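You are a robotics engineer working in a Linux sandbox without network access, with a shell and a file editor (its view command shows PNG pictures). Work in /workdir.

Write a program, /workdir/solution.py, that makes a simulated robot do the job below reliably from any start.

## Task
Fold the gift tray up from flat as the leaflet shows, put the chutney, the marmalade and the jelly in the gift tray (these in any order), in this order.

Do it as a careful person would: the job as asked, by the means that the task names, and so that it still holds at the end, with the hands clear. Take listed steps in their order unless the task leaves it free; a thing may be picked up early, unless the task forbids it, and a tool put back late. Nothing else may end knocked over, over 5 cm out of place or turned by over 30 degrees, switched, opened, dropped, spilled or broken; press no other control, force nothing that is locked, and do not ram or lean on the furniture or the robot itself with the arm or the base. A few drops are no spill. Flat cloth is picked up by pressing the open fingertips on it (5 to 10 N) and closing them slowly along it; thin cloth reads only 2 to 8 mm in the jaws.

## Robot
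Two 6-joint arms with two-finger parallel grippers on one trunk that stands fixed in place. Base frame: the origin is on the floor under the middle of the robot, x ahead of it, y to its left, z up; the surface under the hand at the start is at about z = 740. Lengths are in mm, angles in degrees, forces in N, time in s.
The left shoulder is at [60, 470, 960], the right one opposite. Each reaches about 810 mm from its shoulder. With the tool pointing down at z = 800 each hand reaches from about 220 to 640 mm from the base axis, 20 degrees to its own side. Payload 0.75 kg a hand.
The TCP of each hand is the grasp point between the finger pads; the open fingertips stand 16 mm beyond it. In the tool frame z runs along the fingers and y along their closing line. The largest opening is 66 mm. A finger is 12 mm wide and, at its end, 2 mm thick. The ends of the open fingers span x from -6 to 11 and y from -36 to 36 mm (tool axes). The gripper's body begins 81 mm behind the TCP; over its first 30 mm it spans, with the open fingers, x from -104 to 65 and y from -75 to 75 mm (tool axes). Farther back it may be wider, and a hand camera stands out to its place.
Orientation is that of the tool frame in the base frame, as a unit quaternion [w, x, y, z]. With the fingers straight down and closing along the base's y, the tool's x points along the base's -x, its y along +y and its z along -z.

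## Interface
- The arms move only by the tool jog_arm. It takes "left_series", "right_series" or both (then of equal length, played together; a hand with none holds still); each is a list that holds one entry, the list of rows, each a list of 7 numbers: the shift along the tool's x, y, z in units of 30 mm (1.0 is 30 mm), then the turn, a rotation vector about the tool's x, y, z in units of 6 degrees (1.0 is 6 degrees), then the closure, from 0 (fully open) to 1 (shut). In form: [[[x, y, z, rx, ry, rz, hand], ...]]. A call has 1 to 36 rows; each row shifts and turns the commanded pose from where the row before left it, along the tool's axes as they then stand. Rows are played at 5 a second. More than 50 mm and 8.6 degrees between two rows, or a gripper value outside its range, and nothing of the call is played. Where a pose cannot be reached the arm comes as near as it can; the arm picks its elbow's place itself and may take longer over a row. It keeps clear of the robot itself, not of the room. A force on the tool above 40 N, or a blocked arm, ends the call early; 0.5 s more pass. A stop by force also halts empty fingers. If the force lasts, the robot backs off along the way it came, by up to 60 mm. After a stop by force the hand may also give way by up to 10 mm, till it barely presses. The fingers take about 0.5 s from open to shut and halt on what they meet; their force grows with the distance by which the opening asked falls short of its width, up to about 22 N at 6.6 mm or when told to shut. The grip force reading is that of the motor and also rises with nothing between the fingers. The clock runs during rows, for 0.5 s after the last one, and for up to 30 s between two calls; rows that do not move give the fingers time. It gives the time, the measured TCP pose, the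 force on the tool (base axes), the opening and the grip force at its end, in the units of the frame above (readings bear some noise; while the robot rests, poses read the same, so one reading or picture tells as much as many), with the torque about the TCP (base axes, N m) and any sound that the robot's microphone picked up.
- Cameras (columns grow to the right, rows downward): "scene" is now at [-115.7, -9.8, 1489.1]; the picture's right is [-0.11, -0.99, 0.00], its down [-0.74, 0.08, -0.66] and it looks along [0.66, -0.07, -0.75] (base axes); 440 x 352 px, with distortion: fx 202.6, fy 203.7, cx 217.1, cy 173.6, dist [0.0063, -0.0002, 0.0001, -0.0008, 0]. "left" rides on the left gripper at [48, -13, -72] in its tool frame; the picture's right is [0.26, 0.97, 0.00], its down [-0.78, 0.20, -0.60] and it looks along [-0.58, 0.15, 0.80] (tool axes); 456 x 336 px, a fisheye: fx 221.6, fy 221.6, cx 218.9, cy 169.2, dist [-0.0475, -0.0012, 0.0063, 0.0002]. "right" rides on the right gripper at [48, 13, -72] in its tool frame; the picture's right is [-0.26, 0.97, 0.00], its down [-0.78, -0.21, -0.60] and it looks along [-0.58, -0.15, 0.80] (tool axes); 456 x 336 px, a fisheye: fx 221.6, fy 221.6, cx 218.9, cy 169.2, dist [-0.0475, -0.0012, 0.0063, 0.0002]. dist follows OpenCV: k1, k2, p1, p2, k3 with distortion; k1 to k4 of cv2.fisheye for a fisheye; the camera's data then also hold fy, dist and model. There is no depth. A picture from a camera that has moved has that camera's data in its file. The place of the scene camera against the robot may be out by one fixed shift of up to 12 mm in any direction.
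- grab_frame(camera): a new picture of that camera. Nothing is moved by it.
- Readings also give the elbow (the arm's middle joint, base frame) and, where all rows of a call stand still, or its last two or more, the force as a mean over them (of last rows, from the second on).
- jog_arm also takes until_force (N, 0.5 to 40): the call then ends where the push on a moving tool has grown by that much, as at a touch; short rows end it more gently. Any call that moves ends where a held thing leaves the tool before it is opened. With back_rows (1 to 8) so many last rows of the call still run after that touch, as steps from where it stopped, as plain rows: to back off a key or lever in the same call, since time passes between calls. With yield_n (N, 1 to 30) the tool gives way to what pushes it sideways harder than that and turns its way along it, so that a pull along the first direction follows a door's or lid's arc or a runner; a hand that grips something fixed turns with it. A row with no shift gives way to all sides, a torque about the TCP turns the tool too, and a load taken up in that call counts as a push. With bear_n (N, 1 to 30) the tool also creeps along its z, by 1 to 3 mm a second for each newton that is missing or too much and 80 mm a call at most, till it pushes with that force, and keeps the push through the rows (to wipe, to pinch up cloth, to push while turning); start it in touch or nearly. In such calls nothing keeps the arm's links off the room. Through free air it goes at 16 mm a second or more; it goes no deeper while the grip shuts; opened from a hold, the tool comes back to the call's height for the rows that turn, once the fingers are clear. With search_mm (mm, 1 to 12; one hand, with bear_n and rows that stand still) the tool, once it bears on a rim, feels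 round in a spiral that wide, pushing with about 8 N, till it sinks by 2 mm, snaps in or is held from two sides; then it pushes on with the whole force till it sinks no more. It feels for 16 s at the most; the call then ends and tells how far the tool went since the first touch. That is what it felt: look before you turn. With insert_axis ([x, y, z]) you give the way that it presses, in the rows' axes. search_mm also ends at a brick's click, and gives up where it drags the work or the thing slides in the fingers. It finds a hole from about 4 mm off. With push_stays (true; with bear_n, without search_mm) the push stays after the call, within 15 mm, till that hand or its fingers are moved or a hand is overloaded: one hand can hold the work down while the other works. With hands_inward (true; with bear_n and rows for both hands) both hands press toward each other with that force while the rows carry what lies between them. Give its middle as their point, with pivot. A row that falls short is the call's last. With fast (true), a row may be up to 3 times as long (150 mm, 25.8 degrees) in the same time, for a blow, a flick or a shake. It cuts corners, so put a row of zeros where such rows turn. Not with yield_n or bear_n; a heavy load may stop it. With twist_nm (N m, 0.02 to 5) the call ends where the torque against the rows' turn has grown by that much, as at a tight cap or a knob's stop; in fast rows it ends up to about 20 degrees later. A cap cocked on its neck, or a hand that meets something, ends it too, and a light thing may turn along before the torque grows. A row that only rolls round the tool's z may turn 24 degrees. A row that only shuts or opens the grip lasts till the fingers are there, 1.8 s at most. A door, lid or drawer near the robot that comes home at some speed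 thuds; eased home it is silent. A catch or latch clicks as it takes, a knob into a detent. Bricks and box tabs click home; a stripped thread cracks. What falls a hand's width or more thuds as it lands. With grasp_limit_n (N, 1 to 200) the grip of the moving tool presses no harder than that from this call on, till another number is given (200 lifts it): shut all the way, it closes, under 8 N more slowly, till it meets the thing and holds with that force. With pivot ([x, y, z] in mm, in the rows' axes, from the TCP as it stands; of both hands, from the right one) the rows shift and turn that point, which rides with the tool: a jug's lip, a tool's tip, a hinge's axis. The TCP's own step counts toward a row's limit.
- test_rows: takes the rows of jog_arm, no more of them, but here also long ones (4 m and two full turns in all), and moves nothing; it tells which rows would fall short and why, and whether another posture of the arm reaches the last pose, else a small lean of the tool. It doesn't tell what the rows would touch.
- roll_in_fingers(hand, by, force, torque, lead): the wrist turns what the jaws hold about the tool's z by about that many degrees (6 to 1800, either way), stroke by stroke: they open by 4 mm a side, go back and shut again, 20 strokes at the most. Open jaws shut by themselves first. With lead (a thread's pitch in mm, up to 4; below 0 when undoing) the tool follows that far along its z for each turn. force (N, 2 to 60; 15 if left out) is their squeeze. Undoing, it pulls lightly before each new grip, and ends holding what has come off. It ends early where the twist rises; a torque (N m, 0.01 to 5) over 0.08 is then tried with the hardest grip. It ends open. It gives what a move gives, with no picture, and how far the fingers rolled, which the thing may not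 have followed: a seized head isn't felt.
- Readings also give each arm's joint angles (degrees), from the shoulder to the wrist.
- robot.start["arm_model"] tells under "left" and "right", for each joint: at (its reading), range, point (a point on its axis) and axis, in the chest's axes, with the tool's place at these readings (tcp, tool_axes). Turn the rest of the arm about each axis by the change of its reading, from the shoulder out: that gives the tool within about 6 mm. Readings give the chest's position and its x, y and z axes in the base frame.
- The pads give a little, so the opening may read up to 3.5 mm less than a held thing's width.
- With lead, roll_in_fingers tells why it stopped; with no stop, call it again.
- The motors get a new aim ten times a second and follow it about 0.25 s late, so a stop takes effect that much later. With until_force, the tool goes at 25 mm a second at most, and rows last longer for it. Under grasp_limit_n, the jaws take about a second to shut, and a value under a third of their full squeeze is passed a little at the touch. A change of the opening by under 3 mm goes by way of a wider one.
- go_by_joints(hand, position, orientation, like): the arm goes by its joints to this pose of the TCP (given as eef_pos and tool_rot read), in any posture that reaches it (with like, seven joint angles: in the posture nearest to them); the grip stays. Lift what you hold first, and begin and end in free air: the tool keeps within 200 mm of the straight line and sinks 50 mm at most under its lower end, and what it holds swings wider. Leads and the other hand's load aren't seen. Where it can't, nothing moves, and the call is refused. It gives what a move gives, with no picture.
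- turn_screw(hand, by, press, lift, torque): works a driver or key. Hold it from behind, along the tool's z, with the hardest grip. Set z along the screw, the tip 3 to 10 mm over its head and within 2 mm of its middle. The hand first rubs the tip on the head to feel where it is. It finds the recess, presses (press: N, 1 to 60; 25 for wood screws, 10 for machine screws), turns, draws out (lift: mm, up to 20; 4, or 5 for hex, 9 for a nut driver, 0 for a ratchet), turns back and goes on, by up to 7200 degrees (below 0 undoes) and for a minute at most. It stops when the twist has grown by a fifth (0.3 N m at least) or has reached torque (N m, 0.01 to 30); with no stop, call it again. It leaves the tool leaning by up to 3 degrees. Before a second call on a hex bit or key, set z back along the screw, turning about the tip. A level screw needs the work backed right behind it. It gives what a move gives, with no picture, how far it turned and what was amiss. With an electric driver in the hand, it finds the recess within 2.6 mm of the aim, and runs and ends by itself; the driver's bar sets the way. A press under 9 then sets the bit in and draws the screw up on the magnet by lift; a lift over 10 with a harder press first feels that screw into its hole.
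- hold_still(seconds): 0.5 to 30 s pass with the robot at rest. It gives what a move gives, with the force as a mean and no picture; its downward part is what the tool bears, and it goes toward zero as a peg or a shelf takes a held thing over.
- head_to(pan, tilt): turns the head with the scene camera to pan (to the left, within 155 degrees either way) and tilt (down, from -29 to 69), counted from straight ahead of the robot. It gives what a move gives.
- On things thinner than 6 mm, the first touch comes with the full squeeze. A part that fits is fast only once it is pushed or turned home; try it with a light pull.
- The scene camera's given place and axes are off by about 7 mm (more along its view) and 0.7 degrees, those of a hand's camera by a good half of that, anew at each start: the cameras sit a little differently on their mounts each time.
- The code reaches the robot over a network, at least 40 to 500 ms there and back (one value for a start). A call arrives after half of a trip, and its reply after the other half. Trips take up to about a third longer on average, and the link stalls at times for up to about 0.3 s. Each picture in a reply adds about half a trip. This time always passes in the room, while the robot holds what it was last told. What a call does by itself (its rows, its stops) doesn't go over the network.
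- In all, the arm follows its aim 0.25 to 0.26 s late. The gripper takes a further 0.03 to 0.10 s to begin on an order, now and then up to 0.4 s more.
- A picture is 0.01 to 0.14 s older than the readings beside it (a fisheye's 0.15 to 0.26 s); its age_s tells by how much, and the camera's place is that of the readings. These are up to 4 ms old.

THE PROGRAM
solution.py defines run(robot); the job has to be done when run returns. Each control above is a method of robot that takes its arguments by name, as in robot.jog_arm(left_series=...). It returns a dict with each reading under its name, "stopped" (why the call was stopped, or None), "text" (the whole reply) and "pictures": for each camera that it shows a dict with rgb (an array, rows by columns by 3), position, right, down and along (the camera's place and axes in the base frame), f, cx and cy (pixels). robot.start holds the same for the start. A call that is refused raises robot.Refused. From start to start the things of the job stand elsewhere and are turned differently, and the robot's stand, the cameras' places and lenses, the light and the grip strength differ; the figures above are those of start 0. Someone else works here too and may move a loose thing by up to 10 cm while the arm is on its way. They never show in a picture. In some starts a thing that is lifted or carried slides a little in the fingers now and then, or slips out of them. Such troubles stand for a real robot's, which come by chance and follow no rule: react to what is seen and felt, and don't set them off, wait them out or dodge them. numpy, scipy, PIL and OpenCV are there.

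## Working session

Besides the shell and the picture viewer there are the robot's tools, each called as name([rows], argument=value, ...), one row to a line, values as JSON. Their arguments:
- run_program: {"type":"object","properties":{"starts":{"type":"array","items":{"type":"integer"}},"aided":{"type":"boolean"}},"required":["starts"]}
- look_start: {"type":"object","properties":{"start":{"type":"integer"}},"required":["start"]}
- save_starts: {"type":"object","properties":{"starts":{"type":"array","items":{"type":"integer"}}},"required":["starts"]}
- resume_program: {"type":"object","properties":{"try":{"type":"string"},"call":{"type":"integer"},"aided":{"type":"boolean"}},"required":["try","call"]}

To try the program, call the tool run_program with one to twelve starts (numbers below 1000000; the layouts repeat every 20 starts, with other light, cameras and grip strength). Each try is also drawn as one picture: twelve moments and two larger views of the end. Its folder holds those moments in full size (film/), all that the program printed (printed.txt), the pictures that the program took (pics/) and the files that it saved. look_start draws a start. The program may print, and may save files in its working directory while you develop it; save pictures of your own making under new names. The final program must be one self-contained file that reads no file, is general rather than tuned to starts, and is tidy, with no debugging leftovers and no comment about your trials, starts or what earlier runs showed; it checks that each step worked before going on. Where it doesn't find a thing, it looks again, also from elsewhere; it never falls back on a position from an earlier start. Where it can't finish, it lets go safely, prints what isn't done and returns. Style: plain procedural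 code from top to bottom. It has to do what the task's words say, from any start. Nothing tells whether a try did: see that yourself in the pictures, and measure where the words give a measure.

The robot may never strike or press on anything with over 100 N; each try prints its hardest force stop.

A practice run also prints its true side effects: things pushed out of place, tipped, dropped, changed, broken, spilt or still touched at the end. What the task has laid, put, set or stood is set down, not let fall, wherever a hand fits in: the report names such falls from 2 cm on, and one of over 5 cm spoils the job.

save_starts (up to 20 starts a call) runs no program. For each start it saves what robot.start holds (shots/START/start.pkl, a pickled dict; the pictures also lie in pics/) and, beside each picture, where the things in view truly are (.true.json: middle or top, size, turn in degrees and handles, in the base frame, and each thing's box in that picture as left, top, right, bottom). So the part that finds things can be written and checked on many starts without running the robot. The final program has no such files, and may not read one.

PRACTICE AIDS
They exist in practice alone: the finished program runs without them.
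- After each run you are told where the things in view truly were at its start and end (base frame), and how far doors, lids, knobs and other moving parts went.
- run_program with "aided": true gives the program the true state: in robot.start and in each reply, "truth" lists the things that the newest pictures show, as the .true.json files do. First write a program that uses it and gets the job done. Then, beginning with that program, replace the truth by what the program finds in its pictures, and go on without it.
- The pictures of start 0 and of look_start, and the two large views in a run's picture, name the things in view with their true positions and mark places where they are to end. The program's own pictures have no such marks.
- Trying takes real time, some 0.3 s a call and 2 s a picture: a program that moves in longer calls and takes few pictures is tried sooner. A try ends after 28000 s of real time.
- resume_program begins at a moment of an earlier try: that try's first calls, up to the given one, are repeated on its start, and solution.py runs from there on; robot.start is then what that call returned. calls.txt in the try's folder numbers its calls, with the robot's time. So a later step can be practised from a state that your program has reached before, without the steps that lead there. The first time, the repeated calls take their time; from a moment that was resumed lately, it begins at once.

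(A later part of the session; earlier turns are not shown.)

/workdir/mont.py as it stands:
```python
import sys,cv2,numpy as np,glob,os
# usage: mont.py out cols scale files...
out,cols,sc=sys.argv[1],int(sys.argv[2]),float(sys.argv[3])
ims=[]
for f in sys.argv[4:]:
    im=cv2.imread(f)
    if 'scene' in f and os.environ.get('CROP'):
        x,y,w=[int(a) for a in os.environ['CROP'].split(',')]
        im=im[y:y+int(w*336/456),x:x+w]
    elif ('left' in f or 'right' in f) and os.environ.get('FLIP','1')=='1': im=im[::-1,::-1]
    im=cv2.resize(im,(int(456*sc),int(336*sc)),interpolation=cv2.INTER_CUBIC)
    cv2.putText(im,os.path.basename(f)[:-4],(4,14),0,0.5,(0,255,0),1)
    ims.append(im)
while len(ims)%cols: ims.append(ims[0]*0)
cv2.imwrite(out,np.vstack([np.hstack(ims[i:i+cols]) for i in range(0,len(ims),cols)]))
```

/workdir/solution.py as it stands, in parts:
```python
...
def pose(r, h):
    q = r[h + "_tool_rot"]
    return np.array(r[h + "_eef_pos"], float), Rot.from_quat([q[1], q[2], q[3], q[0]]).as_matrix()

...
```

View /workdir/v/a.png

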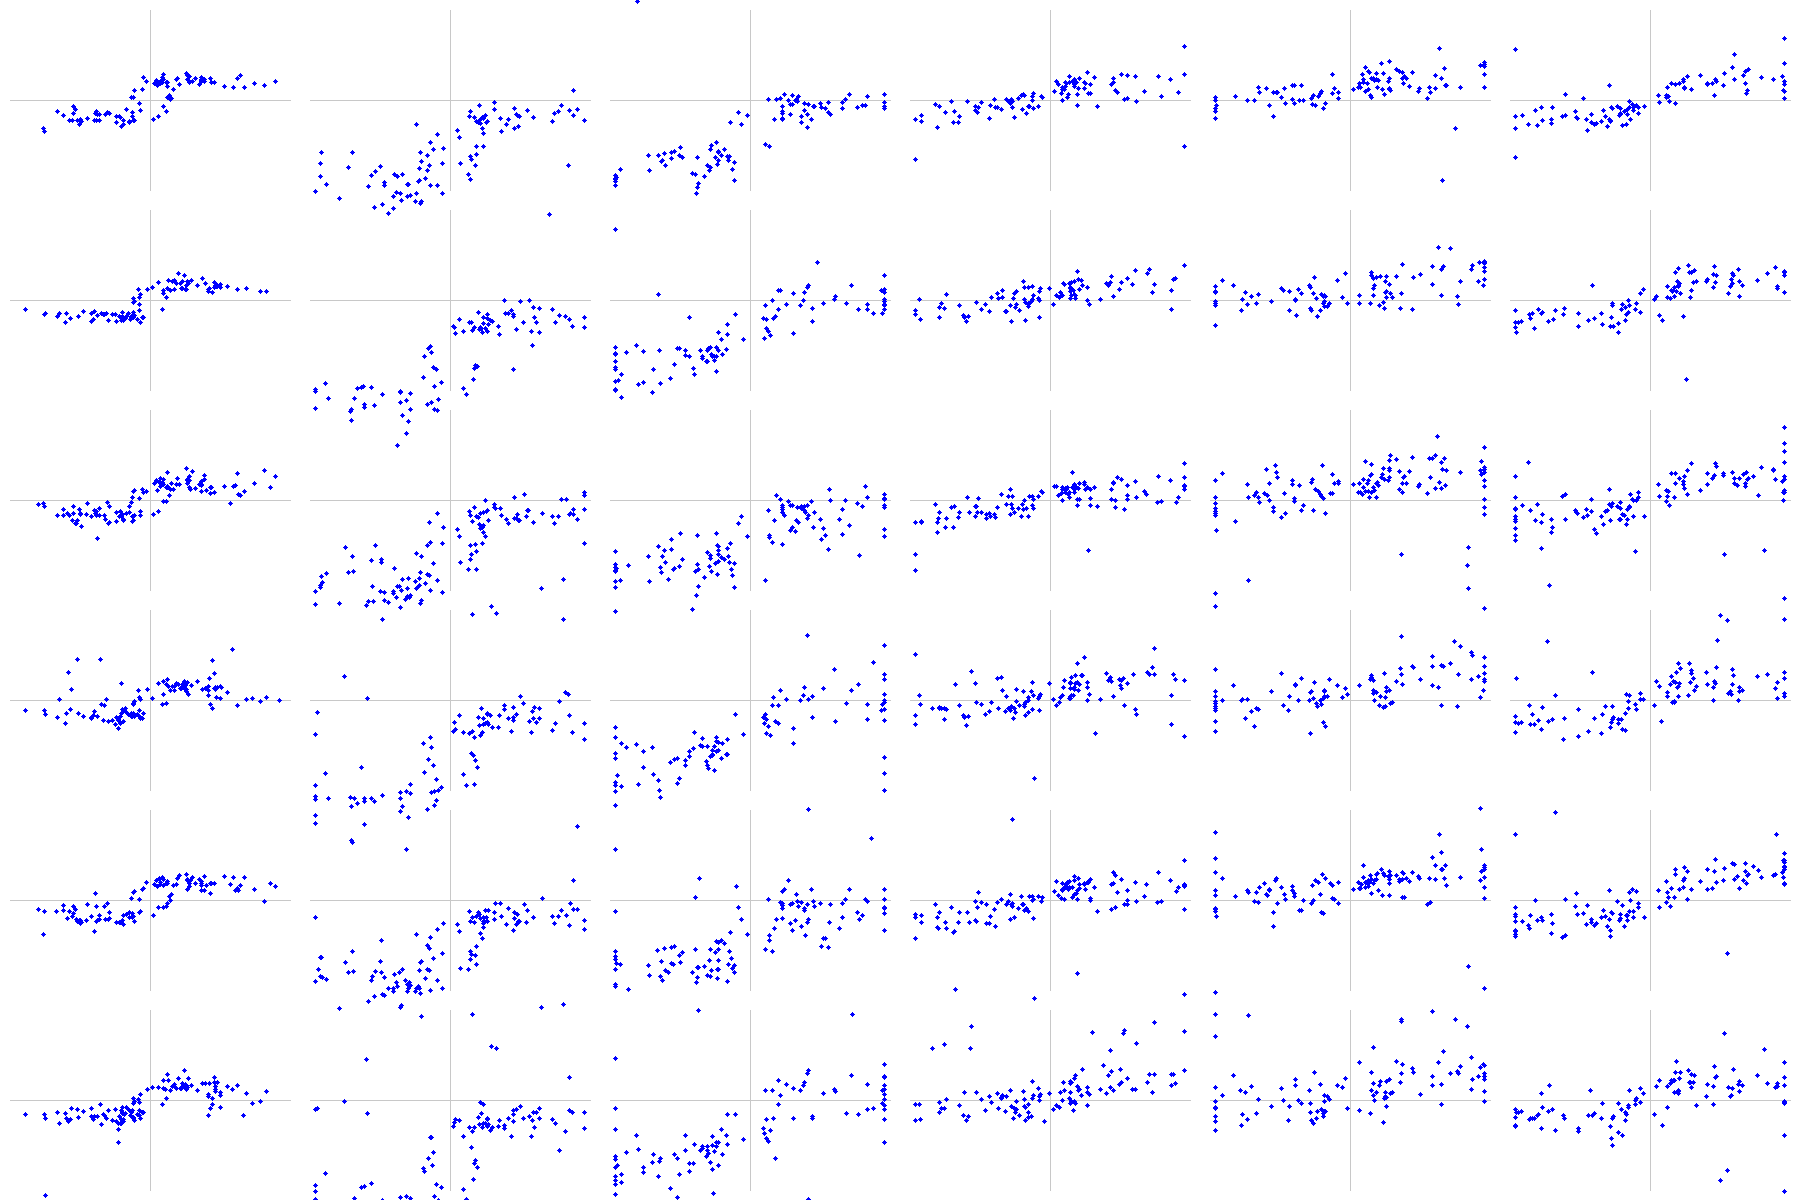

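```bash
cd /workdir; mkdir -p src; cat > src/a_kin.py <<'E'
import cv2
import numpy as np
from scipy.spatial.transform import Rotation

HANDS = ("left", "right")
SIDE = {"left": 1, "right": -1}
OTHER = {"left": "right", "right": "left"}
TIP = 16.0
UP = np.array([0.0, 0.0, 1.0])
DOWN = np.diag([-1.0, 1.0, -1.0])
UPPER_ARM = np.array([59.55, 0.0, 300.0])
FOREARM = 300.0
WRIST_TO_TIP = 199.75 + TIP


def vec(*values):
    return np.array(values, float)


def unit(v):
    return np.asarray(v, float) / max(np.linalg.norm(v), 1e-9)


def rot(axis, degrees):
    """Rotation about the x, y or z axis."""
    c, s = np.cos(np.radians(degrees)), np.sin(np.radians(degrees))
    if axis == "x":
        return np.array([[1, 0, 0], [0, c, -s], [0, s, c]])
    if axis == "y":
        return np.array([[c, 0, s], [0, 1, 0], [-s, 0, c]])
    return np.array([[c, -s, 0], [s, c, 0], [0, 0, 1]])


def from_rotvec(v):
    return cv2.Rodrigues(np.asarray(v, float))[0]


def to_rotvec(R):
    return Rotation.from_matrix(R).as_rotvec()


def shoulder(hand):
    return vec(60, 470 * SIDE[hand], 960)


def forward(hand, q):
    """Fingertip place, tool axes, joint points and joint axes at these joint angles."""
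    R0 = rot("z", q[0])
    R2 = R0 @ rot("y", q[1] + q[2] - 90)
    R3 = R2 @ rot("x", q[3])
    R = R3 @ rot("y", q[4]) @ rot("x", q[5]) @ rot("y", 90)
    base = shoulder(hand)
    elbow = base + R0 @ rot("y", q[1]) @ UPPER_ARM
    wrist = elbow + FOREARM * R2[:, 0]
    points = np.array([base, base, elbow, wrist, wrist, wrist])
    axes = np.array([UP, R0[:, 1], R0[:, 1], R2[:, 0], R3[:, 1], R[:, 2]])
    return wrist + WRIST_TO_TIP * R[:, 2], R, points, axes


def inverse(hand, tip, R):
    """Joint angles (elbow up) that bring the fingertips to this pose."""
    w = tip - WRIST_TO_TIP * R[:, 2] - shoulder(hand)
    upper = np.linalg.norm(UPPER_ARM)
    d = min(np.linalg.norm(w), upper + FOREARM - 0.5)
    kink = np.degrees(np.arctan2(UPPER_ARM[0], UPPER_ARM[2]))
    rise = np.degrees(np.arctan2(w[2], np.hypot(w[0], w[1])))
    a = np.degrees(np.arccos((upper ** 2 + d ** 2 - FOREARM ** 2) / (2 * upper * d)))
    b = np.degrees(np.arccos((FOREARM ** 2 + d ** 2 - upper ** 2) / (2 * FOREARM * d)))
    q0 = np.degrees(np.arctan2(w[1], w[0]))
    q1 = 90 - kink - rise - a
    q2 = 90 + b - rise - q1
    M = (rot("z", q0) @ rot("y", q1 + q2 - 90)).T @ R @ rot("y", -90)
    wrist = [np.arctan2(M[1, 0], -M[2, 0]), np.arccos(np.clip(M[0, 0], -1, 1)), np.arctan2(M[0, 1], M[0, 2])]
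    return np.r_[q0, q1, q2, np.degrees(wrist)]


def joint_torques(hand, q, force):
    """Joint torques (N m) of a force at the fingertips."""
    tip, _, points, axes = forward(hand, q)
    return np.cross(axes, tip - points) @ force / 1000
E
cat > sysid2.py <<'E'
exec(open('src/a_kin.py').read())
import pickle
np.set_printoptions(precision=3,suppress=True,linewidth=200)
J=[0,1,3,4,5,6]
for s in [0,8,16]:
  M,log=pickle.load(open(f'runs/004_start{s}/log.pkl','rb'))
  for h in HANDS:
    sg=np.array([-SIDE[h],1,1,-SIDE[h],1,-SIDE[h]])
    Q=np.array([np.array(r[h+'_joint angles'])[J]*sg for c,r in log[:100]])
    QC=np.array([inverse(h,c[h][0]+16*c[h][1][:,2],c[h][1]) for c,r in log[:100]])
    G=[]
    for q in Q:
        tip,R,P,A=forward(h,q)
        ms=[(0.8,(P[1]+P[2])/2+0.2*(P[2]-P[1]),1),(0.75,(P[2]+P[3])/2,2),(0.85,P[3]+90*R[:,2]-12*R[:,0],5)]
        G.append([sum(m*9.81*np.cross(A[j],c-P[j])[2]/1000 for m,c,k in ms if k>=j) for j in range(6)])
    G=np.array(G)[1:];e=(QC-Q)[1:];d=np.diff(QC,axis=0);ok=(Q[1:,2]>35)&(Q[:-1,2]>35)&(Q[1:,4]<115)
    print(s,h,end=' ')
    for j in range(6):
        m=ok&(abs(d[:,j])>2)&(abs(d[:,j])<15)
        sgn=np.sign(d[m,j]);A=np.c_[G[m,j],sgn] if j in(1,2,4,3) else np.c_[sgn]
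        x=np.linalg.lstsq(A,e[m,j],rcond=None)[0]
        print(x,'%.2f'%np.std(A@x-e[m,j]),end=' | ')
    print()
print(G.mean(0))
E
python3 sysid2.py
```

```text
0 left [0.361] 0.10 | [0.152 0.67 ] 0.15 | [0.211 0.592] 0.18 | [0.622 0.211] 0.12 | [0.002 0.164] 0.16 | [0.36] 0.18 | 
0 right [0.28] 0.06 | [0.148 0.849] 0.18 | [0.189 0.596] 0.27 | [0.703 0.215] 0.16 | [0.568 0.21 ] 0.22 | [0.363] 0.17 | 
8 left [0.298] 0.16 | [0.154 0.696] 0.22 | [0.225 0.51 ] 0.30 | [0.602 0.202] 0.14 | [0.4   0.235] 0.25 | [0.394] 0.18 | 
8 right [0.21] 0.16 | [0.144 0.863] 0.22 | [0.177 0.575] 0.36 | [0.836 0.208] 0.22 | [0.535 0.194] 0.25 | [0.319] 0.25 | 
16 left [0.303] 0.16 | [0.148 0.661] 0.20 | [0.223 0.539] 0.22 | [0.76  0.232] 0.14 | [0.472 0.199] 0.18 | [0.411] 0.20 | 
16 right [0.265] 0.10 | [0.159 0.838] 0.19 | [0.151 0.6  ] 0.28 | [0.782 0.175] 0.14 | [0.622 0.28 ] 0.24 | [0.319] 0.19 | 
[ 0.    -8.023 -3.392  0.081 -0.02  -0.011]
```

```bash
cd /workdir; cat > src/b_move.py <<'E'


STIFFNESS = vec(0.75, 4.6, 3.9, 1.36, 0.65, 0.18)
FRICTION = {"left": vec(0.31, 0.68, 0.56, 0.2, 0.2, 0.36), "right": vec(0.27, 0.84, 0.58, 0.2, 0.2, 0.34)}
SAG = vec(0, 0.15, 0.2, 0.7, 0.5, 0)

world = {}
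arms = {}


class Trouble(Exception):
    """A step of the job did not work."""


def note(reply):
    world["reply"] = reply
    return reply


def reading(hand):
    """Fingertip pose as the motors read it."""
    w, x, y, z = world["reply"][hand + "_tool_rot"]
    R = Rotation.from_quat([x, y, z, w]).as_matrix()
    return np.array(world["reply"][hand + "_eef_pos"], float) + TIP * R[:, 2], R


def sag(hand, q):
    _, R, points, axes = forward(hand, q)
    links = [(0.8, 0.3 * points[1] + 0.7 * points[2], 1), (0.75, (points[2] + points[3]) / 2, 2),
             (0.85, points[3] + 90 * R[:, 2] - 12 * R[:, 0], 5)]
    return SAG * sum(mass * 0.00981 * np.cross(axes, at - points)[:, 2] * (np.arange(6) <= last)
                     for mass, at, last in links)


def start_arms():
    for hand in HANDS:
        tip, R = reading(hand)
        q = inverse(hand, tip, R)
        arms[hand] = {"command": forward(hand, q + sag(hand, q))[:2], "goal": (tip, R), "q": q, "way": np.zeros(6),
                      "bias": np.zeros(6), "gap": 66.0, "push": np.zeros(3), "shift": np.zeros(3), "twist": np.eye(3)}
        tip, R = arms[hand]["command"]
        x, y, z, w = Rotation.from_matrix(R).as_quat()
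        note(world["robot"].go_by_joints(hand=hand, position=(tip - TIP * R[:, 2]).tolist(), orientation=[w, x, y, z]))


def true_pose(hand):
    tip, R = reading(hand)
    return tip + arms[hand]["shift"], arms[hand]["twist"] @ R


def row_for(hand, tip, R, gap, push):
    arm = arms[hand]
    q = inverse(hand, tip - arm["shift"], arm["twist"].T @ R)
    arm["way"] = np.clip(arm["way"] + (q - arm["q"]) / 0.05, -1, 1)
    aim = q + sag(hand, q) + FRICTION[hand] * arm["way"] + arm["bias"] + joint_torques(hand, q, push) / STIFFNESS
    old_tip, old_R = arm["command"]
    new_tip, new_R = forward(hand, aim)[:2]
    arm.update(q=q, goal=(tip, R), gap=gap, push=push, command=(new_tip, new_R))
    shift = old_R.T @ (new_tip - TIP * new_R[:, 2] - old_tip + TIP * old_R[:, 2])
    return np.r_[shift / 30, np.degrees(to_rotvec(old_R.T @ new_R)) / 6, np.clip(1 - gap / 66, 0, 1)].tolist()


def to(tip=None, R=None, gap=None, push=None, step=30.0, rows=1):
    """One leg of a path; what is left out stays as it is."""
    return {"tip": tip, "R": R, "gap": gap, "push": push, "step": step, "rows": rows}


def waypoints(hand, legs):
    tip, R = arms[hand]["goal"]
    gap, push = arms[hand]["gap"], arms[hand]["push"]
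    points = []
    for leg in legs:
        tip1, R1, gap1, push1 = [old if leg[key] is None else leg[key]
                                 for key, old in (("tip", tip), ("R", R), ("gap", gap), ("push", push))]
        turn = to_rotvec(R.T @ R1)
        n = int(np.ceil(max(leg["rows"], np.linalg.norm(tip1 - tip) / leg["step"], np.degrees(np.linalg.norm(turn)) / 5.5)))
        for t in np.arange(1, n + 1) / n:
            points.append((tip + t * (tip1 - tip), R @ from_rotvec(t * turn), gap + t * (gap1 - gap), push + t * (push1 - push)))
        tip, R, gap, push = tip1, R1, gap1, push1
    return points


def move_both(paths, **options):
    points = {hand: waypoints(hand, legs) for hand, legs in paths.items()}
    n = max(len(p) for p in points.values())
    for first in range(0, n, 36):
        series = {hand + "_series": [[row_for(hand, *p[min(i, len(p) - 1)]) for i in range(first, min(n, first + 36))]]
                  for hand, p in points.items()}
        reply = note(world["robot"].jog_arm(**series, **options))
        if reply["stopped"]:
            raise Trouble(reply["stopped"])


def move(hand, *legs, **options):
    move_both({hand: legs}, **options)


def settle(hand, within=1.0, tries=3):
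    """Trim the command till the readings show the fingertips at their goal."""
    arm = arms[hand]
    for _ in range(tries):
        if np.linalg.norm(true_pose(hand)[0] - arm["goal"][0]) < within:
            return
        q = inverse(hand, *reading(hand))
        lag = inverse(hand, *arm["command"]) - q - sag(hand, q) - FRICTION[hand] * arm["way"]
        arm["bias"] = np.clip(arm["bias"] + 0.7 * (lag - arm["bias"]), -0.7, 0.7)
        arm["q"] = q
        move(hand, to(rows=2))
E
cat > src/x_dev.py <<'E'


# ---- dev helpers
import pickle, time
np.set_printoptions(precision=1, suppress=True, linewidth=200)
LOG = open("log.txt", "w")
def log(*a):
    print(*a, file=LOG, flush=True)

def truth_str(r):
    T = {t["name"]: t for t in r.get("truth", [])}
    s = ""
    if "gift tray" in T:
        g = T["gift tray"]
        s += "tray %s y%.0f t%s | " % (np.array(g["centre"]).astype(int), g["yaw"] % 180 - 90, g.get("tilt"))
        world["flip"] = np.sin(np.radians(g["yaw"])) < 0
    f = world.get("flip", False)
    N, F, L, R = ("front", "back", "left", "right") if f else ("back", "front", "right", "left")
    def a(n):
        t = T.get("gift tray " + n)
        return "%.0f" % t["now"] if t else "?"
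    s += "N %s F %s" % (a(N + " wall"), a(F + " wall"))
    for k, e in (("L", L), ("R", R)):
        s += " | %s ears %s %s end %s %s %s" % (k, a(f"{e} {N} ear"), a(f"{e} {F} ear"), a(e + " outer wall"), a(e + " wall top"), a(e + " inner wall"))
    return s.replace("-0 ", "0 ")

_note = note
def note(reply):
    _note(reply)
    world["calls"] = world.get("calls", 0) + 1
    extra = reply["text"].split("head pan, tilt")[-1].split("\n")[1:]
    extra += [l for l in reply["text"].split("\n") if "sound" in l or "heard" in l]
    if extra: log("   !!", world["calls"], extra)
    return reply

def state(tag, *hands):
    r = world["reply"]
    s = ""
    for h in hands:
        p, R = true_pose(h)
        s += " %s %s w%.1f f%s" % (h[0], world["axes"].T @ (p - world["origin"]), r[h + "_width"], (world["axes"].T @ np.array(r[h + "_force"])).round().astype(int))
    log("#%d %s%s  %s" % (world.get("calls", 0), tag, s, truth_str(r)))

def snap(*cams, tag=""):
    for c in cams:
        g = world["robot"].grab_frame(camera=c)
        n = world["snaps"] = world.get("snaps", 0) + 1
        pickle.dump({"pic": g["pictures"][c], "truth": g.get("truth"), "cam": c, "reply": {k: v for k, v in world["reply"].items() if k != "pictures"}}, open("snap_%03d_%s.pkl" % (n, c), "wb"))
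        log("  snap", n, c, tag, truth_str(g))

def truth_frame(r):
    T = {t["name"]: t for t in r["truth"]}
    g = T["gift tray"]
    world["origin"] = vec(g["centre"][0], g["centre"][1], 740)
    world["axes"] = rot("z", g["yaw"] % 180 - 90)
E
cat > src/e1.py <<'E'

def at(x, y, z):
    return world["origin"] + world["axes"] @ vec(x, y, z)

def facing(spin, lean_x=0.0, lean_y=0.0):
    """Tool axes: spun about the vertical, the body leaning toward the tray's x and y."""
    return world["axes"] @ from_rotvec(np.radians([-lean_y, lean_x, 0])) @ rot("z", spin) @ DOWN

def lift(hand, sx, y, lean, over):
    R = facing(-90 * SIDE[hand], sx * lean, 0)
    off = -33 * R[:, 1] * np.sign(R[:, 1] @ world["axes"][:, 0]) * sx
    P = lambda x, z: at(sx * x, y, z) + off
    move(hand, to(P(118, 70), R, 66), to(P(118, 12), step=15))
    settle(hand); state("above", hand)
    move(hand, to(P(118, 0), step=3), to(push=vec(0, 0, -4), rows=3)); state("down", hand)
    z0 = (true_pose(hand)[0] - off)[2] - 740
    log("z0", z0)
    snap(hand, "scene")
    move(hand, to(P(118, z0), push=vec(0, 0, -1.5), rows=2))
    for x in (110, 102, 96):
        move(hand, to(P(x, z0), step=2)); state("in %d" % x, hand)
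    f = -sx * world["axes"][:, 0]
    move(hand, to(P(100, z0), push=4 * f - 1.0 * UP, rows=4)); state("push", hand)
    snap(hand, "scene")
    for a in (0, 5, 10, 20, 30, 45):
        move(hand, to(P(59 + 43 * np.cos(np.radians(a)), z0 + 43 * np.sin(np.radians(a))), push=4 * f * max(0, 1 - a / 45), step=2, rows=2)); state("a %d" % a, hand)
    snap(hand, "scene")
    for a in range(60, over + 1, 15):
        move(hand, to(P(59 + 36 * np.cos(np.radians(a)), z0 + 36 * np.sin(np.radians(a))), step=4)); state("a %d" % a, hand)
    snap(hand, "scene")
    for a in range(over - 15, 29, -15):
        move(hand, to(P(59 + 36 * np.cos(np.radians(a)), z0 + 36 * np.sin(np.radians(a))), step=4)); state("back %d" % a, hand)
    move(hand, to(P(115, 20)), to(P(115, 70))); state("off", hand)
    note(world["robot"].hold_still(seconds=5)); state("wait")

def run(robot):
    world["robot"] = robot
    _note(robot.start)
    truth_frame(robot.start)
    start_arms()
    move_both({"right": [to(at(0, -80, 80), facing(90, 0, -30), 0), to(at(0, -80, 12), step=15)], "left": [to(at(-80, 100, 150), facing(-90))]})
    settle("right")
    move("right", to(at(0, -80, 1), step=3), to(push=vec(0, 0, -15), rows=4)); state("hold", "right")
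    lift("left", -1, 80, 15, 135)
    lift("left", 1, 80, 30, 120)
    snap("left", "right", "scene")
E
cat src/a_kin.py src/b_move.py src/x_dev.py src/e1.py > solution.py
```

```text
(no output)
```

run_program(starts=[18], aided=true)

```text
start 18: the program ran to its end; ended at 100 s after 84 calls; force stops 0; side effects: gift tray is still touched; picture: runs/005_start18/film.png
truly, at the start (base frame, mm): gift tray middle [411.0, -17.0, 741.0], turned 106.0 degrees; chutney middle [375.0, 279.0, 771.0], turned -169.0 degrees; gift tray inside top [407.0, -19.0, 743.0], turned 106.0 degrees; marmalade middle [282.0, -239.0, 771.0], turned -169.0 degrees; jelly middle [401.0, -389.0, 771.0], turned -66.0 degrees; gift tray right outer wall middle [371.0, 120.0, 741.0], turned to 0.0 degrees (shut 90.0, open 0.0); gift tray right wall top middle [364.0, 145.0, 741.0], turned to -0.0 degrees (shut 90.0, open 0.0); gift tray right back ear middle [294.0, 97.0, 741.0], turned to -0.0 degrees (shut 90.0, open 0.0); gift tray right inner wall middle [356.0, 169.0, 741.0], turned to -0.0 degrees (shut 90.0, open 0.0); gift tray right front ear middle [448.0, 142.0, 741.0], turned to 0.0 degrees (shut 90.0, open 0.0); gift tray left back ear middle [374.0, -177.0, 741.0], turned to 0.0 degrees (shut 90.0, open 0.0); gift tray back wall middle [332.0, -40.0, 741.0], turned to -0.0 degrees (shut 90.0, open 0.0); gift tray left inner wall middle [465.0, -204.0, 741.0], turned to -0.0 degrees (shut 90.0, open 0.0); gift tray left wall top middle [458.0, -180.0, 741.0], turned to -0.0 degrees (shut 90.0, open 0.0); gift tray left outer wall middle [451.0, -155.0, 741.0], turned to 0.0 degrees (shut 90.0, open 0.0); gift tray front wall middle [489.0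, 5.0, 741.0], turned to -0.0 degrees (shut 90.0, open 0.0)
truly, at the end (base frame, mm): gift tray middle [420.0, -13.0, 741.0], turned 103.0 degrees; chutney middle [375.0, 279.0, 771.0], turned -169.0 degrees; gift tray inside top [416.0, -14.0, 743.0], turned 103.0 degrees; marmalade middle [282.0, -239.0, 771.0], turned -169.0 degrees; jelly middle [401.0, -389.0, 771.0], turned -66.0 degrees; gift tray left outer wall middle [453.0, -153.0, 742.0], turned to 0.6 degrees (shut 90.0, open 0.0); gift tray left wall top middle [459.0, -178.0, 742.0], turned to -0.0 degrees (shut 90.0, open 0.0); gift tray left front ear middle [531.0, -133.0, 742.0], turned to 0.0 degrees (shut 90.0, open 0.0); gift tray left back ear middle [375.0, -171.0, 742.0], turned to 0.1 degrees (shut 90.0, open 0.0); gift tray left inner wall middle [465.0, -202.0, 742.0], turned to -0.0 degrees (shut 90.0, open 0.0); gift tray front wall middle [500.0, 6.0, 742.0], turned to 0.1 degrees (shut 90.0, open 0.0); gift tray back wall middle [341.0, -32.0, 741.0], turned to 0.0 degrees (shut 90.0, open 0.0); gift tray right front ear middle [465.0, 145.0, 742.0], turned to -0.0 degrees (shut 90.0, open 0.0); gift tray right outer wall middle [387.0, 127.0, 742.0], turned to 0.3 degrees (shut 90.0, open 0.0); gift tray right wall top middle [381.0, 152.0, 742.0], turned to -0.0 degrees (shut 90.0, open 0.0); gift tray right inner wall middle [375.0, 176.0, 742.0], turned to -0.0 degrees (shut 90.0, open 0.0)
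truly, parts that move: gift tray right outer wall turns from 90 (shut) to 0 (open) degrees: 0 at the start, 0 to 0.4 on the way, 0.3 at the end; gift tray right wall top turns from 90 (shut) to 0 (open) degrees: -0 at the start, -0 to -0 on the way, -0 at the end; gift tray right back ear turns from 90 (shut) to 0 (open) degrees: -0 at the start, -0 to 0.4 on the way, 0.4 at the end; gift tray right inner wall turns from 90 (shut) to 0 (open) degrees: -0 at the start, -0 to -0 on the way, -0 at the end; gift tray right front ear turns from 90 (shut) to 0 (open) degrees: 0 at the start, 0 to 0 on the way, -0 at the end; gift tray left back ear turns from 90 (shut) to 0 (open) degrees: 0 at the start, 0 to 0.1 on the way, 0.1 at the end; gift tray back wall turns from 90 (shut) to 0 (open) degrees: -0 at the start, -0 to -0 on the way, 0 at the end; gift tray left inner wall turns from 90 (shut) to 0 (open) degrees: -0 at the start, -0 to -0 on the way, -0 at the end
```

```bash
cd /workdir; d=$(ls -d runs/* | tail -1); cat $d/log.txt; CROP=130,70,150 python3 mont.py v/a.png 4 1 $(ls $d/pics/*.png | tail -n +4)
```

```text
#5 hold r [  3.6 -78.3   5.1] w0.0 f[-5 -2 23]  tray [412 -16 741] y16 t0 | N 0 F 0 | L ears 0 ? end 0 0 0 | R ears 0 0 end 0 0 -0
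#9 above l [-87.   81.6  19.5] w65.9 f[0 6 2]  tray [413 -16 741] y16 t0 | N 0 F 0 | L ears 0 ? end 0 0 0 | R ears 0 0 end 0 0 -0
#10 down l [-87.1  80.2   9.7] w65.6 f[ 0  3 12]  tray [413 -16 741] y16 t0 | N 0 F 0 | L ears 0 ? end 0 0 0 | R ears 0 0 end 0 0 -0
z0 1.1132996497908607
  snap 1 left  tray [413 -16 741] y16 t0 | N 0 F 0 | L ears 0 ? end 0 0 0 | R ears 0 0 end 0 0 -0
  snap 2 scene  tray [413 -16 741] y16 t0 | N 0 F 0 | L ears 0 ? end 0 0 0 | R ears 0 0 end 0 0 -0
#12 in 110 l [-81.1  78.2   9.5] w65.9 f[-3 12  5]  tray [413 -16 741] y16 t0 | N 0 F 0 | L ears 0 ? end 0 0 0 | R ears 0 0 end 0 0 -0
#13 in 102 l [-80.5  77.2   9.2] w65.9 f[-5  8  8]  tray [413 -16 741] y16 t0 | N 0 F 0 | L ears 0 ? end 0 0 0 | R ears 0 0 end 0 0 -0
#14 in 96 l [-79.3  76.4   9.6] w65.9 f[-7 10  8]  tray [413 -15 741] y16 t0 | N 0 F 0 | L ears 0 ? end 0 0 0 | R ears 0 0 end 0 0 -0
#15 push l [-64.1  79.6   9.6] w65.9 f[ -2 -10   0]  tray [419 -14 741] y14 t0 | N 0 F 0 | L ears 0 ? end 0 0 0 | R ears 0 0 end 1 0 -0
  snap 3 left  tray [419 -14 741] y14 t0 | N 0 F 0 | L ears 0 ? end 0 0 0 | R ears 0 0 end 1 0 -0
  snap 4 scene  tray [419 -14 741] y14 t0 | N 0 F 0 | L ears 0 ? end 0 0 0 | R ears 0 0 end 1 0 -0
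#16 a 0 l [-62.6  80.6   9.5] w65.9 f[-2 -6 -3]  tray [419 -13 741] y13 t0 | N 0 F 0 | L ears 0 ? end 0 0 0 | R ears 0 0 end 1 0 -0
#17 a 5 l [-62.6  83.   10.3] w65.9 f[ 0 -9 -6]  tray [420 -13 741] y13 t0 | N 0 F 0 | L ears 0 ? end 0 0 0 | R ears 0 0 end 1 0 -0
#18 a 10 l [-53.6  87.7  13.7] w65.9 f[ 0  0 -5]  tray [420 -13 741] y13 t0 | N 0 F 0 | L ears 0 ? end 0 0 0 | R ears 0 0 end 1 0 -0
#19 a 20 l [-52.2  82.7  22.6] w65.9 f[ 0  0 -4]  tray [420 -13 741] y13 t0 | N 0 F 0 | L ears 0 ? end 0 0 0 | R ears 0 0 end 1 0 -0
#20 a 30 l [-51.9  82.5  28.8] w65.9 f[ 1  0 -4]  tray [420 -13 741] y13 t0 | N 0 F 0 | L ears 0 ? end 0 0 0 | R ears 0 0 end 1 0 -0
#21 a 45 l [-52.8  80.2  38.3] w65.9 f[ 1  2 -5]  tray [420 -13 741] y13 t0 | N 0 F 0 | L ears 0 ? end 0 0 0 | R ears 0 0 end 1 0 -0
  snap 5 left  tray [420 -13 741] y13 t0 | N 0 F 0 | L ears 0 ? end 0 0 0 | R ears 0 0 end 1 0 -0
  snap 6 scene  tray [420 -13 741] y13 t0 | N 0 F 0 | L ears 0 ? end 0 0 0 | R ears 0 0 end 1 0 -0
#22 a 60 l [-46.4  78.5  39.4] w65.9 f[-2  8  2]  tray [420 -13 741] y13 t0 | N 0 F 0 | L ears 0 ? end 0 0 0 | R ears 0 0 end 1 0 -0
#23 a 75 l [-37.8  79.   42.5] w65.9 f[-2  3 -2]  tray [420 -13 741] y13 t0 | N 0 F 0 | L ears 0 ? end 0 0 0 | R ears 0 0 end 1 0 -0
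#24 a 90 l [-28.1  78.8  44.7] w65.9 f[-3  7  1]  tray [420 -13 741] y13 t0 | N 0 F 0 | L ears 0 ? end 0 0 0 | R ears 0 0 end 1 0 -0
#25 a 105 l [-18.9  77.8  44.3] w65.9 f[-3  9  1]  tray [420 -13 741] y13 t0 | N 0 F 0 | L ears 0 ? end 0 0 0 | R ears 0 0 end 1 0 -0
#26 a 120 l [-10.   75.2  41.9] w65.9 f[-2  3  2]  tray [420 -13 741] y13 t0 | N 0 F 0 | L ears 0 ? end 0 0 0 | R ears 0 0 end 1 0 -0
#27 a 135 l [-2.5 77.3 34.8] w65.9 f[-3  9  2]  tray [420 -13 741] y13 t0 | N 0 F 0 | L ears 0 0 end 0 0 ? | R ears 0 0 end 1 0 -0
  snap 7 left  tray [420 -13 741] y13 t0 | N 0 F 0 | L ears 0 0 end 0 0 ? | R ears 0 0 end 1 0 -0
  snap 8 scene  tray [420 -13 741] y13 t0 | N 0 F 0 | L ears 0 0 end 0 0 ? | R ears 0 0 end 1 0 -0
#28 back 120 l [-11.4  80.8  36.3] w65.9 f[  4 -11  -4]  tray [420 -13 741] y13 t0 | N 0 F 0 | L ears 0 ? end 0 0 0 | R ears 0 0 end 1 0 -0
#29 back 105 l [-19.4  80.2  40.4] w65.9 f[  3 -11  -4]  tray [420 -13 741] y13 t0 | N 0 F 0 | L ears 0 ? end 0 0 0 | R ears 0 0 end 1 0 -0
#30 back 90 l [-27.6  80.9  42.1] w65.9 f[  4 -10  -3]  tray [420 -13 741] y13 t0 | N 0 F 0 | L ears 0 ? end 0 0 0 | R ears 0 0 end 1 0 -0
#31 back 75 l [-37.2  80.1  40.7] w65.9 f[  3 -11  -4]  tray [420 -13 741] y13 t0 | N 0 F 0 | L ears 0 ? end 0 0 0 | R ears 0 0 end 1 0 -0
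#32 back 60 l [-45.8  79.3  38. ] w65.9 f[ 1 -6  0]  tray [420 -13 741] y13 t0 | N 0 F 0 | L ears 0 ? end 0 0 0 | R ears 0 0 end 1 0 -0
#33 back 45 l [-53.5  79.5  33.9] w65.9 f[0 2 3]  tray [420 -13 741] y13 t0 | N 0 F 0 | L ears 0 ? end 0 0 0 | R ears 0 0 end 1 0 -0
#34 back 30 l [-59.4  78.7  26. ] w65.9 f[0 0 3]  tray [420 -13 741] y13 t0 | N 0 F 0 | L ears 0 ? end 0 0 0 | R ears 0 0 end 1 0 -0
#35 off l [-87.7  75.8  75.5] w65.9 f[-1 -1 -5]  tray [420 -13 741] y13 t0 | N 0 F 0 | L ears 0 ? end 0 0 0 | R ears 0 0 end 1 0 -0
#36 wait  tray [420 -13 741] y13 t0 | N 0 F 0 | L ears 0 ? end 0 0 0 | R ears 0 0 end 1 0 -0
#40 above l [75.2 96.5 64.3] w65.9 f[-8  8  7]  tray [420 -13 741] y13 t0 | N 0 F 0 | L ears ? 0 end 0 0 0 | R ears 0 0 end 1 0 -0
#41 down l [76.6 97.5 45.6] w65.9 f[-6  7  6]  tray [420 -13 741] y13 t0 | N 0 F 0 | L ears ? 0 end 0 0 0 | R ears 0 0 end 1 0 -0
z0 29.11684435606867
  snap 9 left  tray [420 -13 741] y13 t0 | N 0 F 0 | L ears ? 0 end 0 0 0 | R ears 0 0 end 1 0 -0
  snap 10 scene  tray [420 -13 741] y13 t0 | N 0 F 0 | L ears ? 0 end 0 0 0 | R ears 0 0 end 1 0 -0
#43 in 110 l [74.5 88.5 92.8] w65.9 f[-5  6  5]  tray [420 -13 741] y13 t0 | N 0 F 0 | L ears ? 0 end 0 0 0 | R ears 0 0 end 1 0 -0
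#44 in 102 l [68.9 85.4 89.2] w65.9 f[-5  7  6]  tray [420 -13 741] y13 t0 | N 0 F 0 | L ears ? 0 end 0 0 0 | R ears 0 0 end 1 0 -0
#45 in 96 l [64.2 84.  84.5] w65.9 f[-1  4  4]  tray [420 -13 741] y13 t0 | N 0 F 0 | L ears ? 0 end 0 0 0 | R ears 0 0 end 1 0 -0
#46 push l [48.2 79.1 89.8] w65.9 f[-5  7  6]  tray [420 -13 741] y13 t0 | N 0 F 0 | L ears ? 0 end 0 0 0 | R ears 0 0 end 1 0 -0
  snap 11 left  tray [420 -13 741] y13 t0 | N 0 F 0 | L ears ? 0 end 0 0 0 | R ears 0 0 end 1 0 -0
  snap 12 scene  tray [420 -13 741] y13 t0 | N 0 F 0 | L ears ? 0 end 0 0 0 | R ears 0 0 end 1 0 -0
#47 a 0 l [48.9 77.9 97.4] w65.9 f[-12  16   7]  tray [420 -13 741] y13 t0 | N 0 F 0 | L ears ? 0 end 0 0 0 | R ears 0 0 end 1 0 -0
#48 a 5 l [ 51.2  75.6 114.2] w65.9 f[-18  26  10]  tray [420 -13 741] y13 t0 | N 0 F 0 | L ears ? 0 end 0 0 0 | R ears 0 0 end 1 0 -0
#49 a 10 l [ 49.4  77.2 108.6] w65.9 f[-16  21   8]  tray [420 -13 741] y13 t0 | N 0 F 0 | L ears ? 0 end 0 0 0 | R ears 0 0 end 1 0 -0
#50 a 20 l [ 48.5  76.8 113.4] w65.9 f[-5  6  7]  tray [420 -13 741] y13 t0 | N 0 F 0 | L ears ? 0 end 0 0 0 | R ears 0 0 end 1 0 -0
#51 a 30 l [ 49.6  77.4 121.2] w65.9 f[-11  15   8]  tray [420 -13 741] y13 t0 | N 0 F 0 | L ears ? 0 end 0 0 0 | R ears 0 0 end 1 0 -0
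#52 a 45 l [ 51.3  79.6 121.5] w65.9 f[-12  13   6]  tray [420 -13 741] y13 t0 | N 0 F 0 | L ears ? 0 end 0 0 0 | R ears 0 0 end 1 0 -0
  snap 13 left  tray [420 -13 741] y13 t0 | N 0 F 0 | L ears ? 0 end 0 0 0 | R ears 0 0 end 1 0 -0
  snap 14 scene  tray [420 -13 741] y13 t0 | N 0 F 0 | L ears ? 0 end 0 0 0 | R ears 0 0 end 1 0 -0
#53 a 60 l [ 49.2  77.  119. ] w65.9 f[-3  5  5]  tray [420 -13 741] y13 t0 | N 0 F 0 | L ears ? 0 end 0 0 0 | R ears 0 0 end 1 0 -0
#54 a 75 l [37.6 82.1 96. ] w65.9 f[ 11 -15  -2]  tray [420 -13 741] y13 t0 | N 0 F 0 | L ears ? 0 end 0 0 0 | R ears 0 0 end 1 0 -0
#55 a 90 l [28.7 82.5 97.4] w65.9 f[ 11 -15  -2]  tray [420 -13 741] y13 t0 | N 0 F 0 | L ears ? 0 end 0 0 0 | R ears 0 0 end 1 0 -0
#56 a 105 l [19.1 82.  95.6] w65.9 f[ 12 -15  -2]  tray [420 -13 741] y13 t0 | N 0 F 0 | L ears 0 0 end 0 0 ? | R ears 0 0 end 1 0 -0
#57 a 120 l [ 9.6 82.1 92.3] w65.9 f[ 11 -16  -2]  tray [420 -13 741] y13 t0 | N 0 F 0 | L ears 0 0 end 0 0 ? | R ears 0 0 end 1 0 -0
  snap 15 left  tray [420 -13 741] y13 t0 | N 0 F 0 | L ears 0 0 end 0 0 ? | R ears 0 0 end 1 0 -0
  snap 16 scene  tray [420 -13 741] y13 t0 | N 0 F 0 | L ears 0 0 end 0 0 ? | R ears 0 0 end 1 0 -0
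#58 back 105 l [19.5 81.3 99.6] w65.9 f[-10  14   0]  tray [420 -13 741] y13 t0 | N 0 F 0 | L ears 0 0 end 0 0 ? | R ears 0 0 end 1 0 -0
#59 back 90 l [ 28.3  81.6 101.1] w65.9 f[-11  15   0]  tray [420 -13 741] y13 t0 | N 0 F 0 | L ears ? 0 end 0 0 0 | R ears 0 0 end 1 0 -0
#60 back 75 l [ 38.   81.9 100.5] w65.9 f[-10  13   0]  tray [420 -13 741] y13 t0 | N 0 F 0 | L ears ? 0 end 0 0 0 | R ears 0 0 end 1 0 -0
#61 back 60 l [46.1 81.8 98.9] w65.9 f[-10  11   2]  tray [420 -13 741] y13 t0 | N 0 F 0 | L ears ? 0 end 0 0 0 | R ears 0 0 end 1 0 -0
#62 back 45 l [52.6 83.3 93.5] w65.9 f[ 1 -2  2]  tray [420 -13 741] y13 t0 | N 0 F 0 | L ears ? 0 end 0 0 0 | R ears 0 0 end 1 0 -0
#63 back 30 l [58.4 84.  95.3] w65.9 f[-13  16   5]  tray [420 -13 741] y13 t0 | N 0 F 0 | L ears ? 0 end 0 0 0 | R ears 0 0 end 1 0 -0
#64 off l [ 73.6  96.9 125.5] w65.9 f[-8  8  4]  tray [420 -13 741] y13 t0 | N 0 F 0 | L ears ? 0 end 0 0 0 | R ears 0 0 end 1 0 -0
#65 wait  tray [420 -13 741] y13 t0 | N 0 F 0 | L ears ? 0 end 0 0 0 | R ears 0 0 end 1 0 -0
  snap 17 left  tray [420 -13 741] y13 t0 | N 0 F 0 | L ears ? 0 end 0 0 0 | R ears 0 0 end 1 0 -0
  snap 18 right  tray [420 -13 741] y13 t0 | N 0 F 0 | L ears ? 0 end 0 0 0 | R ears 0 0 end 1 0 -0
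  snap 19 scene  tray [420 -13 741] y13 t0 | N 0 F 0 | L ears ? 0 end 0 0 0 | R ears 0 0 end 1 0 -0
```

```bash
cd /workdir; d=$(ls -d runs/* | tail -1); CROP=100,70,170 python3 mont.py v/a.png 4 0.9 $(ls $d/pics/*.png | tail -n +4 | head -8)
```

```text
(no output)
```

View /workdir/v/a.png

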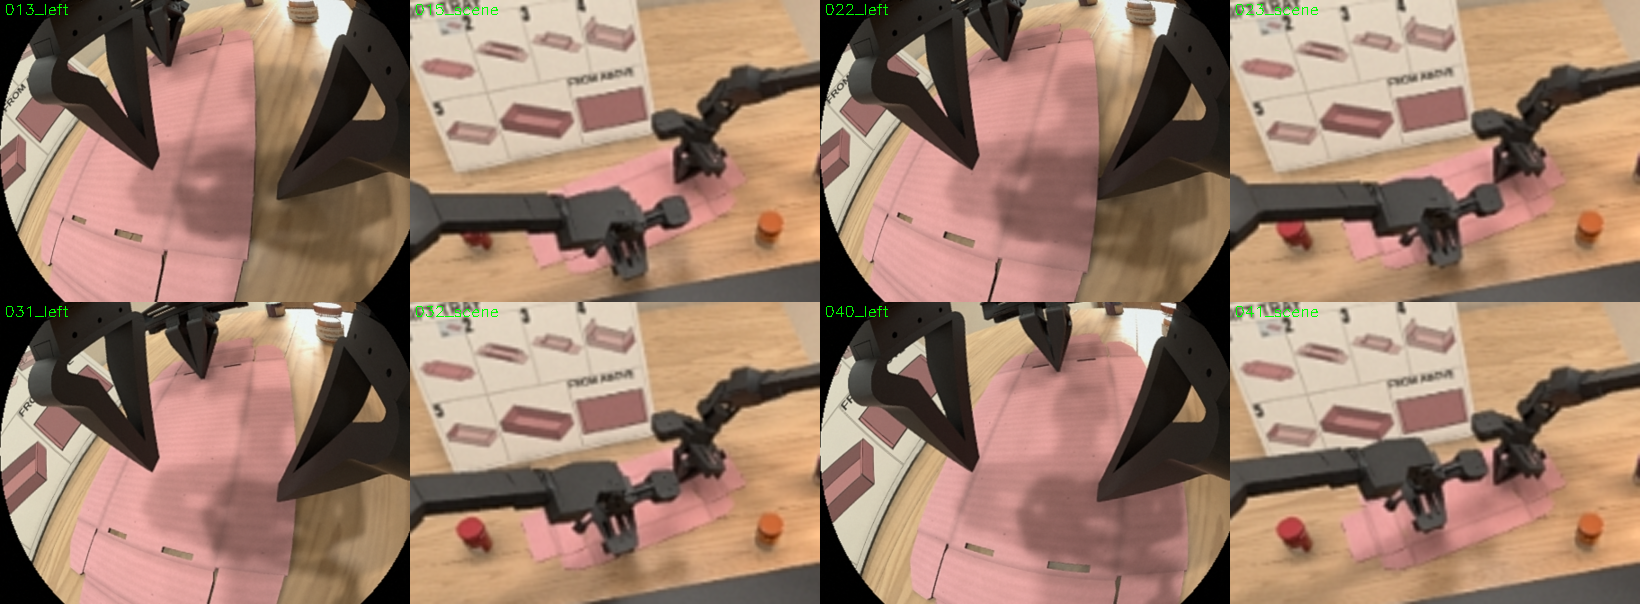

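```bash
cd /workdir; cat > src/c_cam.py <<'E'


def camera_of(picture):
    axes = np.array([picture["right"], picture["down"], picture["along"]], float).T
    return np.array(picture["position"], float), Rotation.from_matrix(axes).as_matrix()


def to_pixels(picture, points):
    """Pixels of points given in the camera's axes."""
    k = picture["dist"]
    x, y, z = np.moveaxis(points, -1, 0)
    if picture["model"] == "fisheye":
        r = np.maximum(np.hypot(x, y), 1e-9)
        t = np.minimum(np.arctan2(r, z), 1.9)
        scale = t * (1 + k[0] * t ** 2 + k[1] * t ** 4 + k[2] * t ** 6 + k[3] * t ** 8) / r
        u, v = x * scale, y * scale
    else:
        x, y = x / np.maximum(z, 1), y / np.maximum(z, 1)
        r2 = np.minimum(x * x + y * y, 6)
        scale = 1 + k[0] * r2 + k[1] * r2 ** 2 + k[4] * r2 ** 3
        u = x * scale + 2 * k[2] * x * y + k[3] * (r2 + 2 * x * x)
        v = y * scale + 2 * k[3] * x * y + k[2] * (r2 + 2 * y * y)
    return np.stack([picture["f"] * u + picture["cx"], picture["fy"] * v + picture["cy"]], -1)


def project(picture, camera, points):
    return to_pixels(picture, (np.asarray(points, float) - camera[0]) @ camera[1])


def rays(picture, pixels):
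    """Unit rays of pixels, in the camera's axes."""
    K = np.array([[picture["f"], 0, picture["cx"]], [0, picture["fy"], picture["cy"]], [0, 0, 1]], float)
    undistort = cv2.fisheye.undistortPoints if picture["model"] == "fisheye" else cv2.undistortPoints
    flat = undistort(np.array(pixels, float).reshape(-1, 1, 2), K, np.array(picture["dist"], float)).reshape(-1, 2)
    d = np.c_[flat, np.ones(len(flat))]
    return d / np.linalg.norm(d, axis=1, keepdims=True)


def sample(image, pixels):
    pixels = np.asarray(pixels, np.float32)
    flat = pixels if pixels.ndim == 3 else pixels[None]
    values = cv2.remap(image, flat[..., 0], flat[..., 1], cv2.INTER_LINEAR)
    return values if pixels.ndim == 3 else values[0]
E
cat > rect.py <<'E'
for f in 'a_kin b_move c_cam'.split(): exec(open(f'src/{f}.py').read())
import pickle,json
def load(f):
    p=json.load(open(f+'.json'));p['rgb']=cv2.imread(f+'.png')[:,:,::-1];return p
out=[]
for p,o,yaw in [(load('runs/003_start0/pics/033_left'),(491,-93),-4.4),(pickle.load(open('runs/005_start18/snap_015_left.pkl','rb'))['pic'],(420,-13),13.3),(pickle.load(open('runs/005_start18/snap_018_right.pkl','rb'))['pic'],(420,-13),13.3),(pickle.load(open('shots/12/start.pkl','rb'))['pictures']['right'],(406,22),-4.3)]:
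    X,Y=np.mgrid[120:-120:-0.5,230:-230:-0.5]
    P=np.stack([X,Y,X*0+1.5],-1)@rot('z',yaw).T+[*o,740]
    im=sample(p['rgb'][:,:,::-1].copy(),project(p,camera_of(p),P))
    for x in (-104,-59,59,104): cv2.line(im,(0,int((120-x)*2)),(920,int((120-x)*2)),(255,0,0))
    for y in (-217,-120.8,120.8,217): cv2.line(im,(int((230-y)*2),0),(int((230-y)*2),480),(255,0,0))
    out.append(im)
cv2.imwrite('v/a.png',np.vstack([np.hstack(out[:2]),np.hstack(out[2:])]))
E
python3 rect.py
```

```text
(no output)
```

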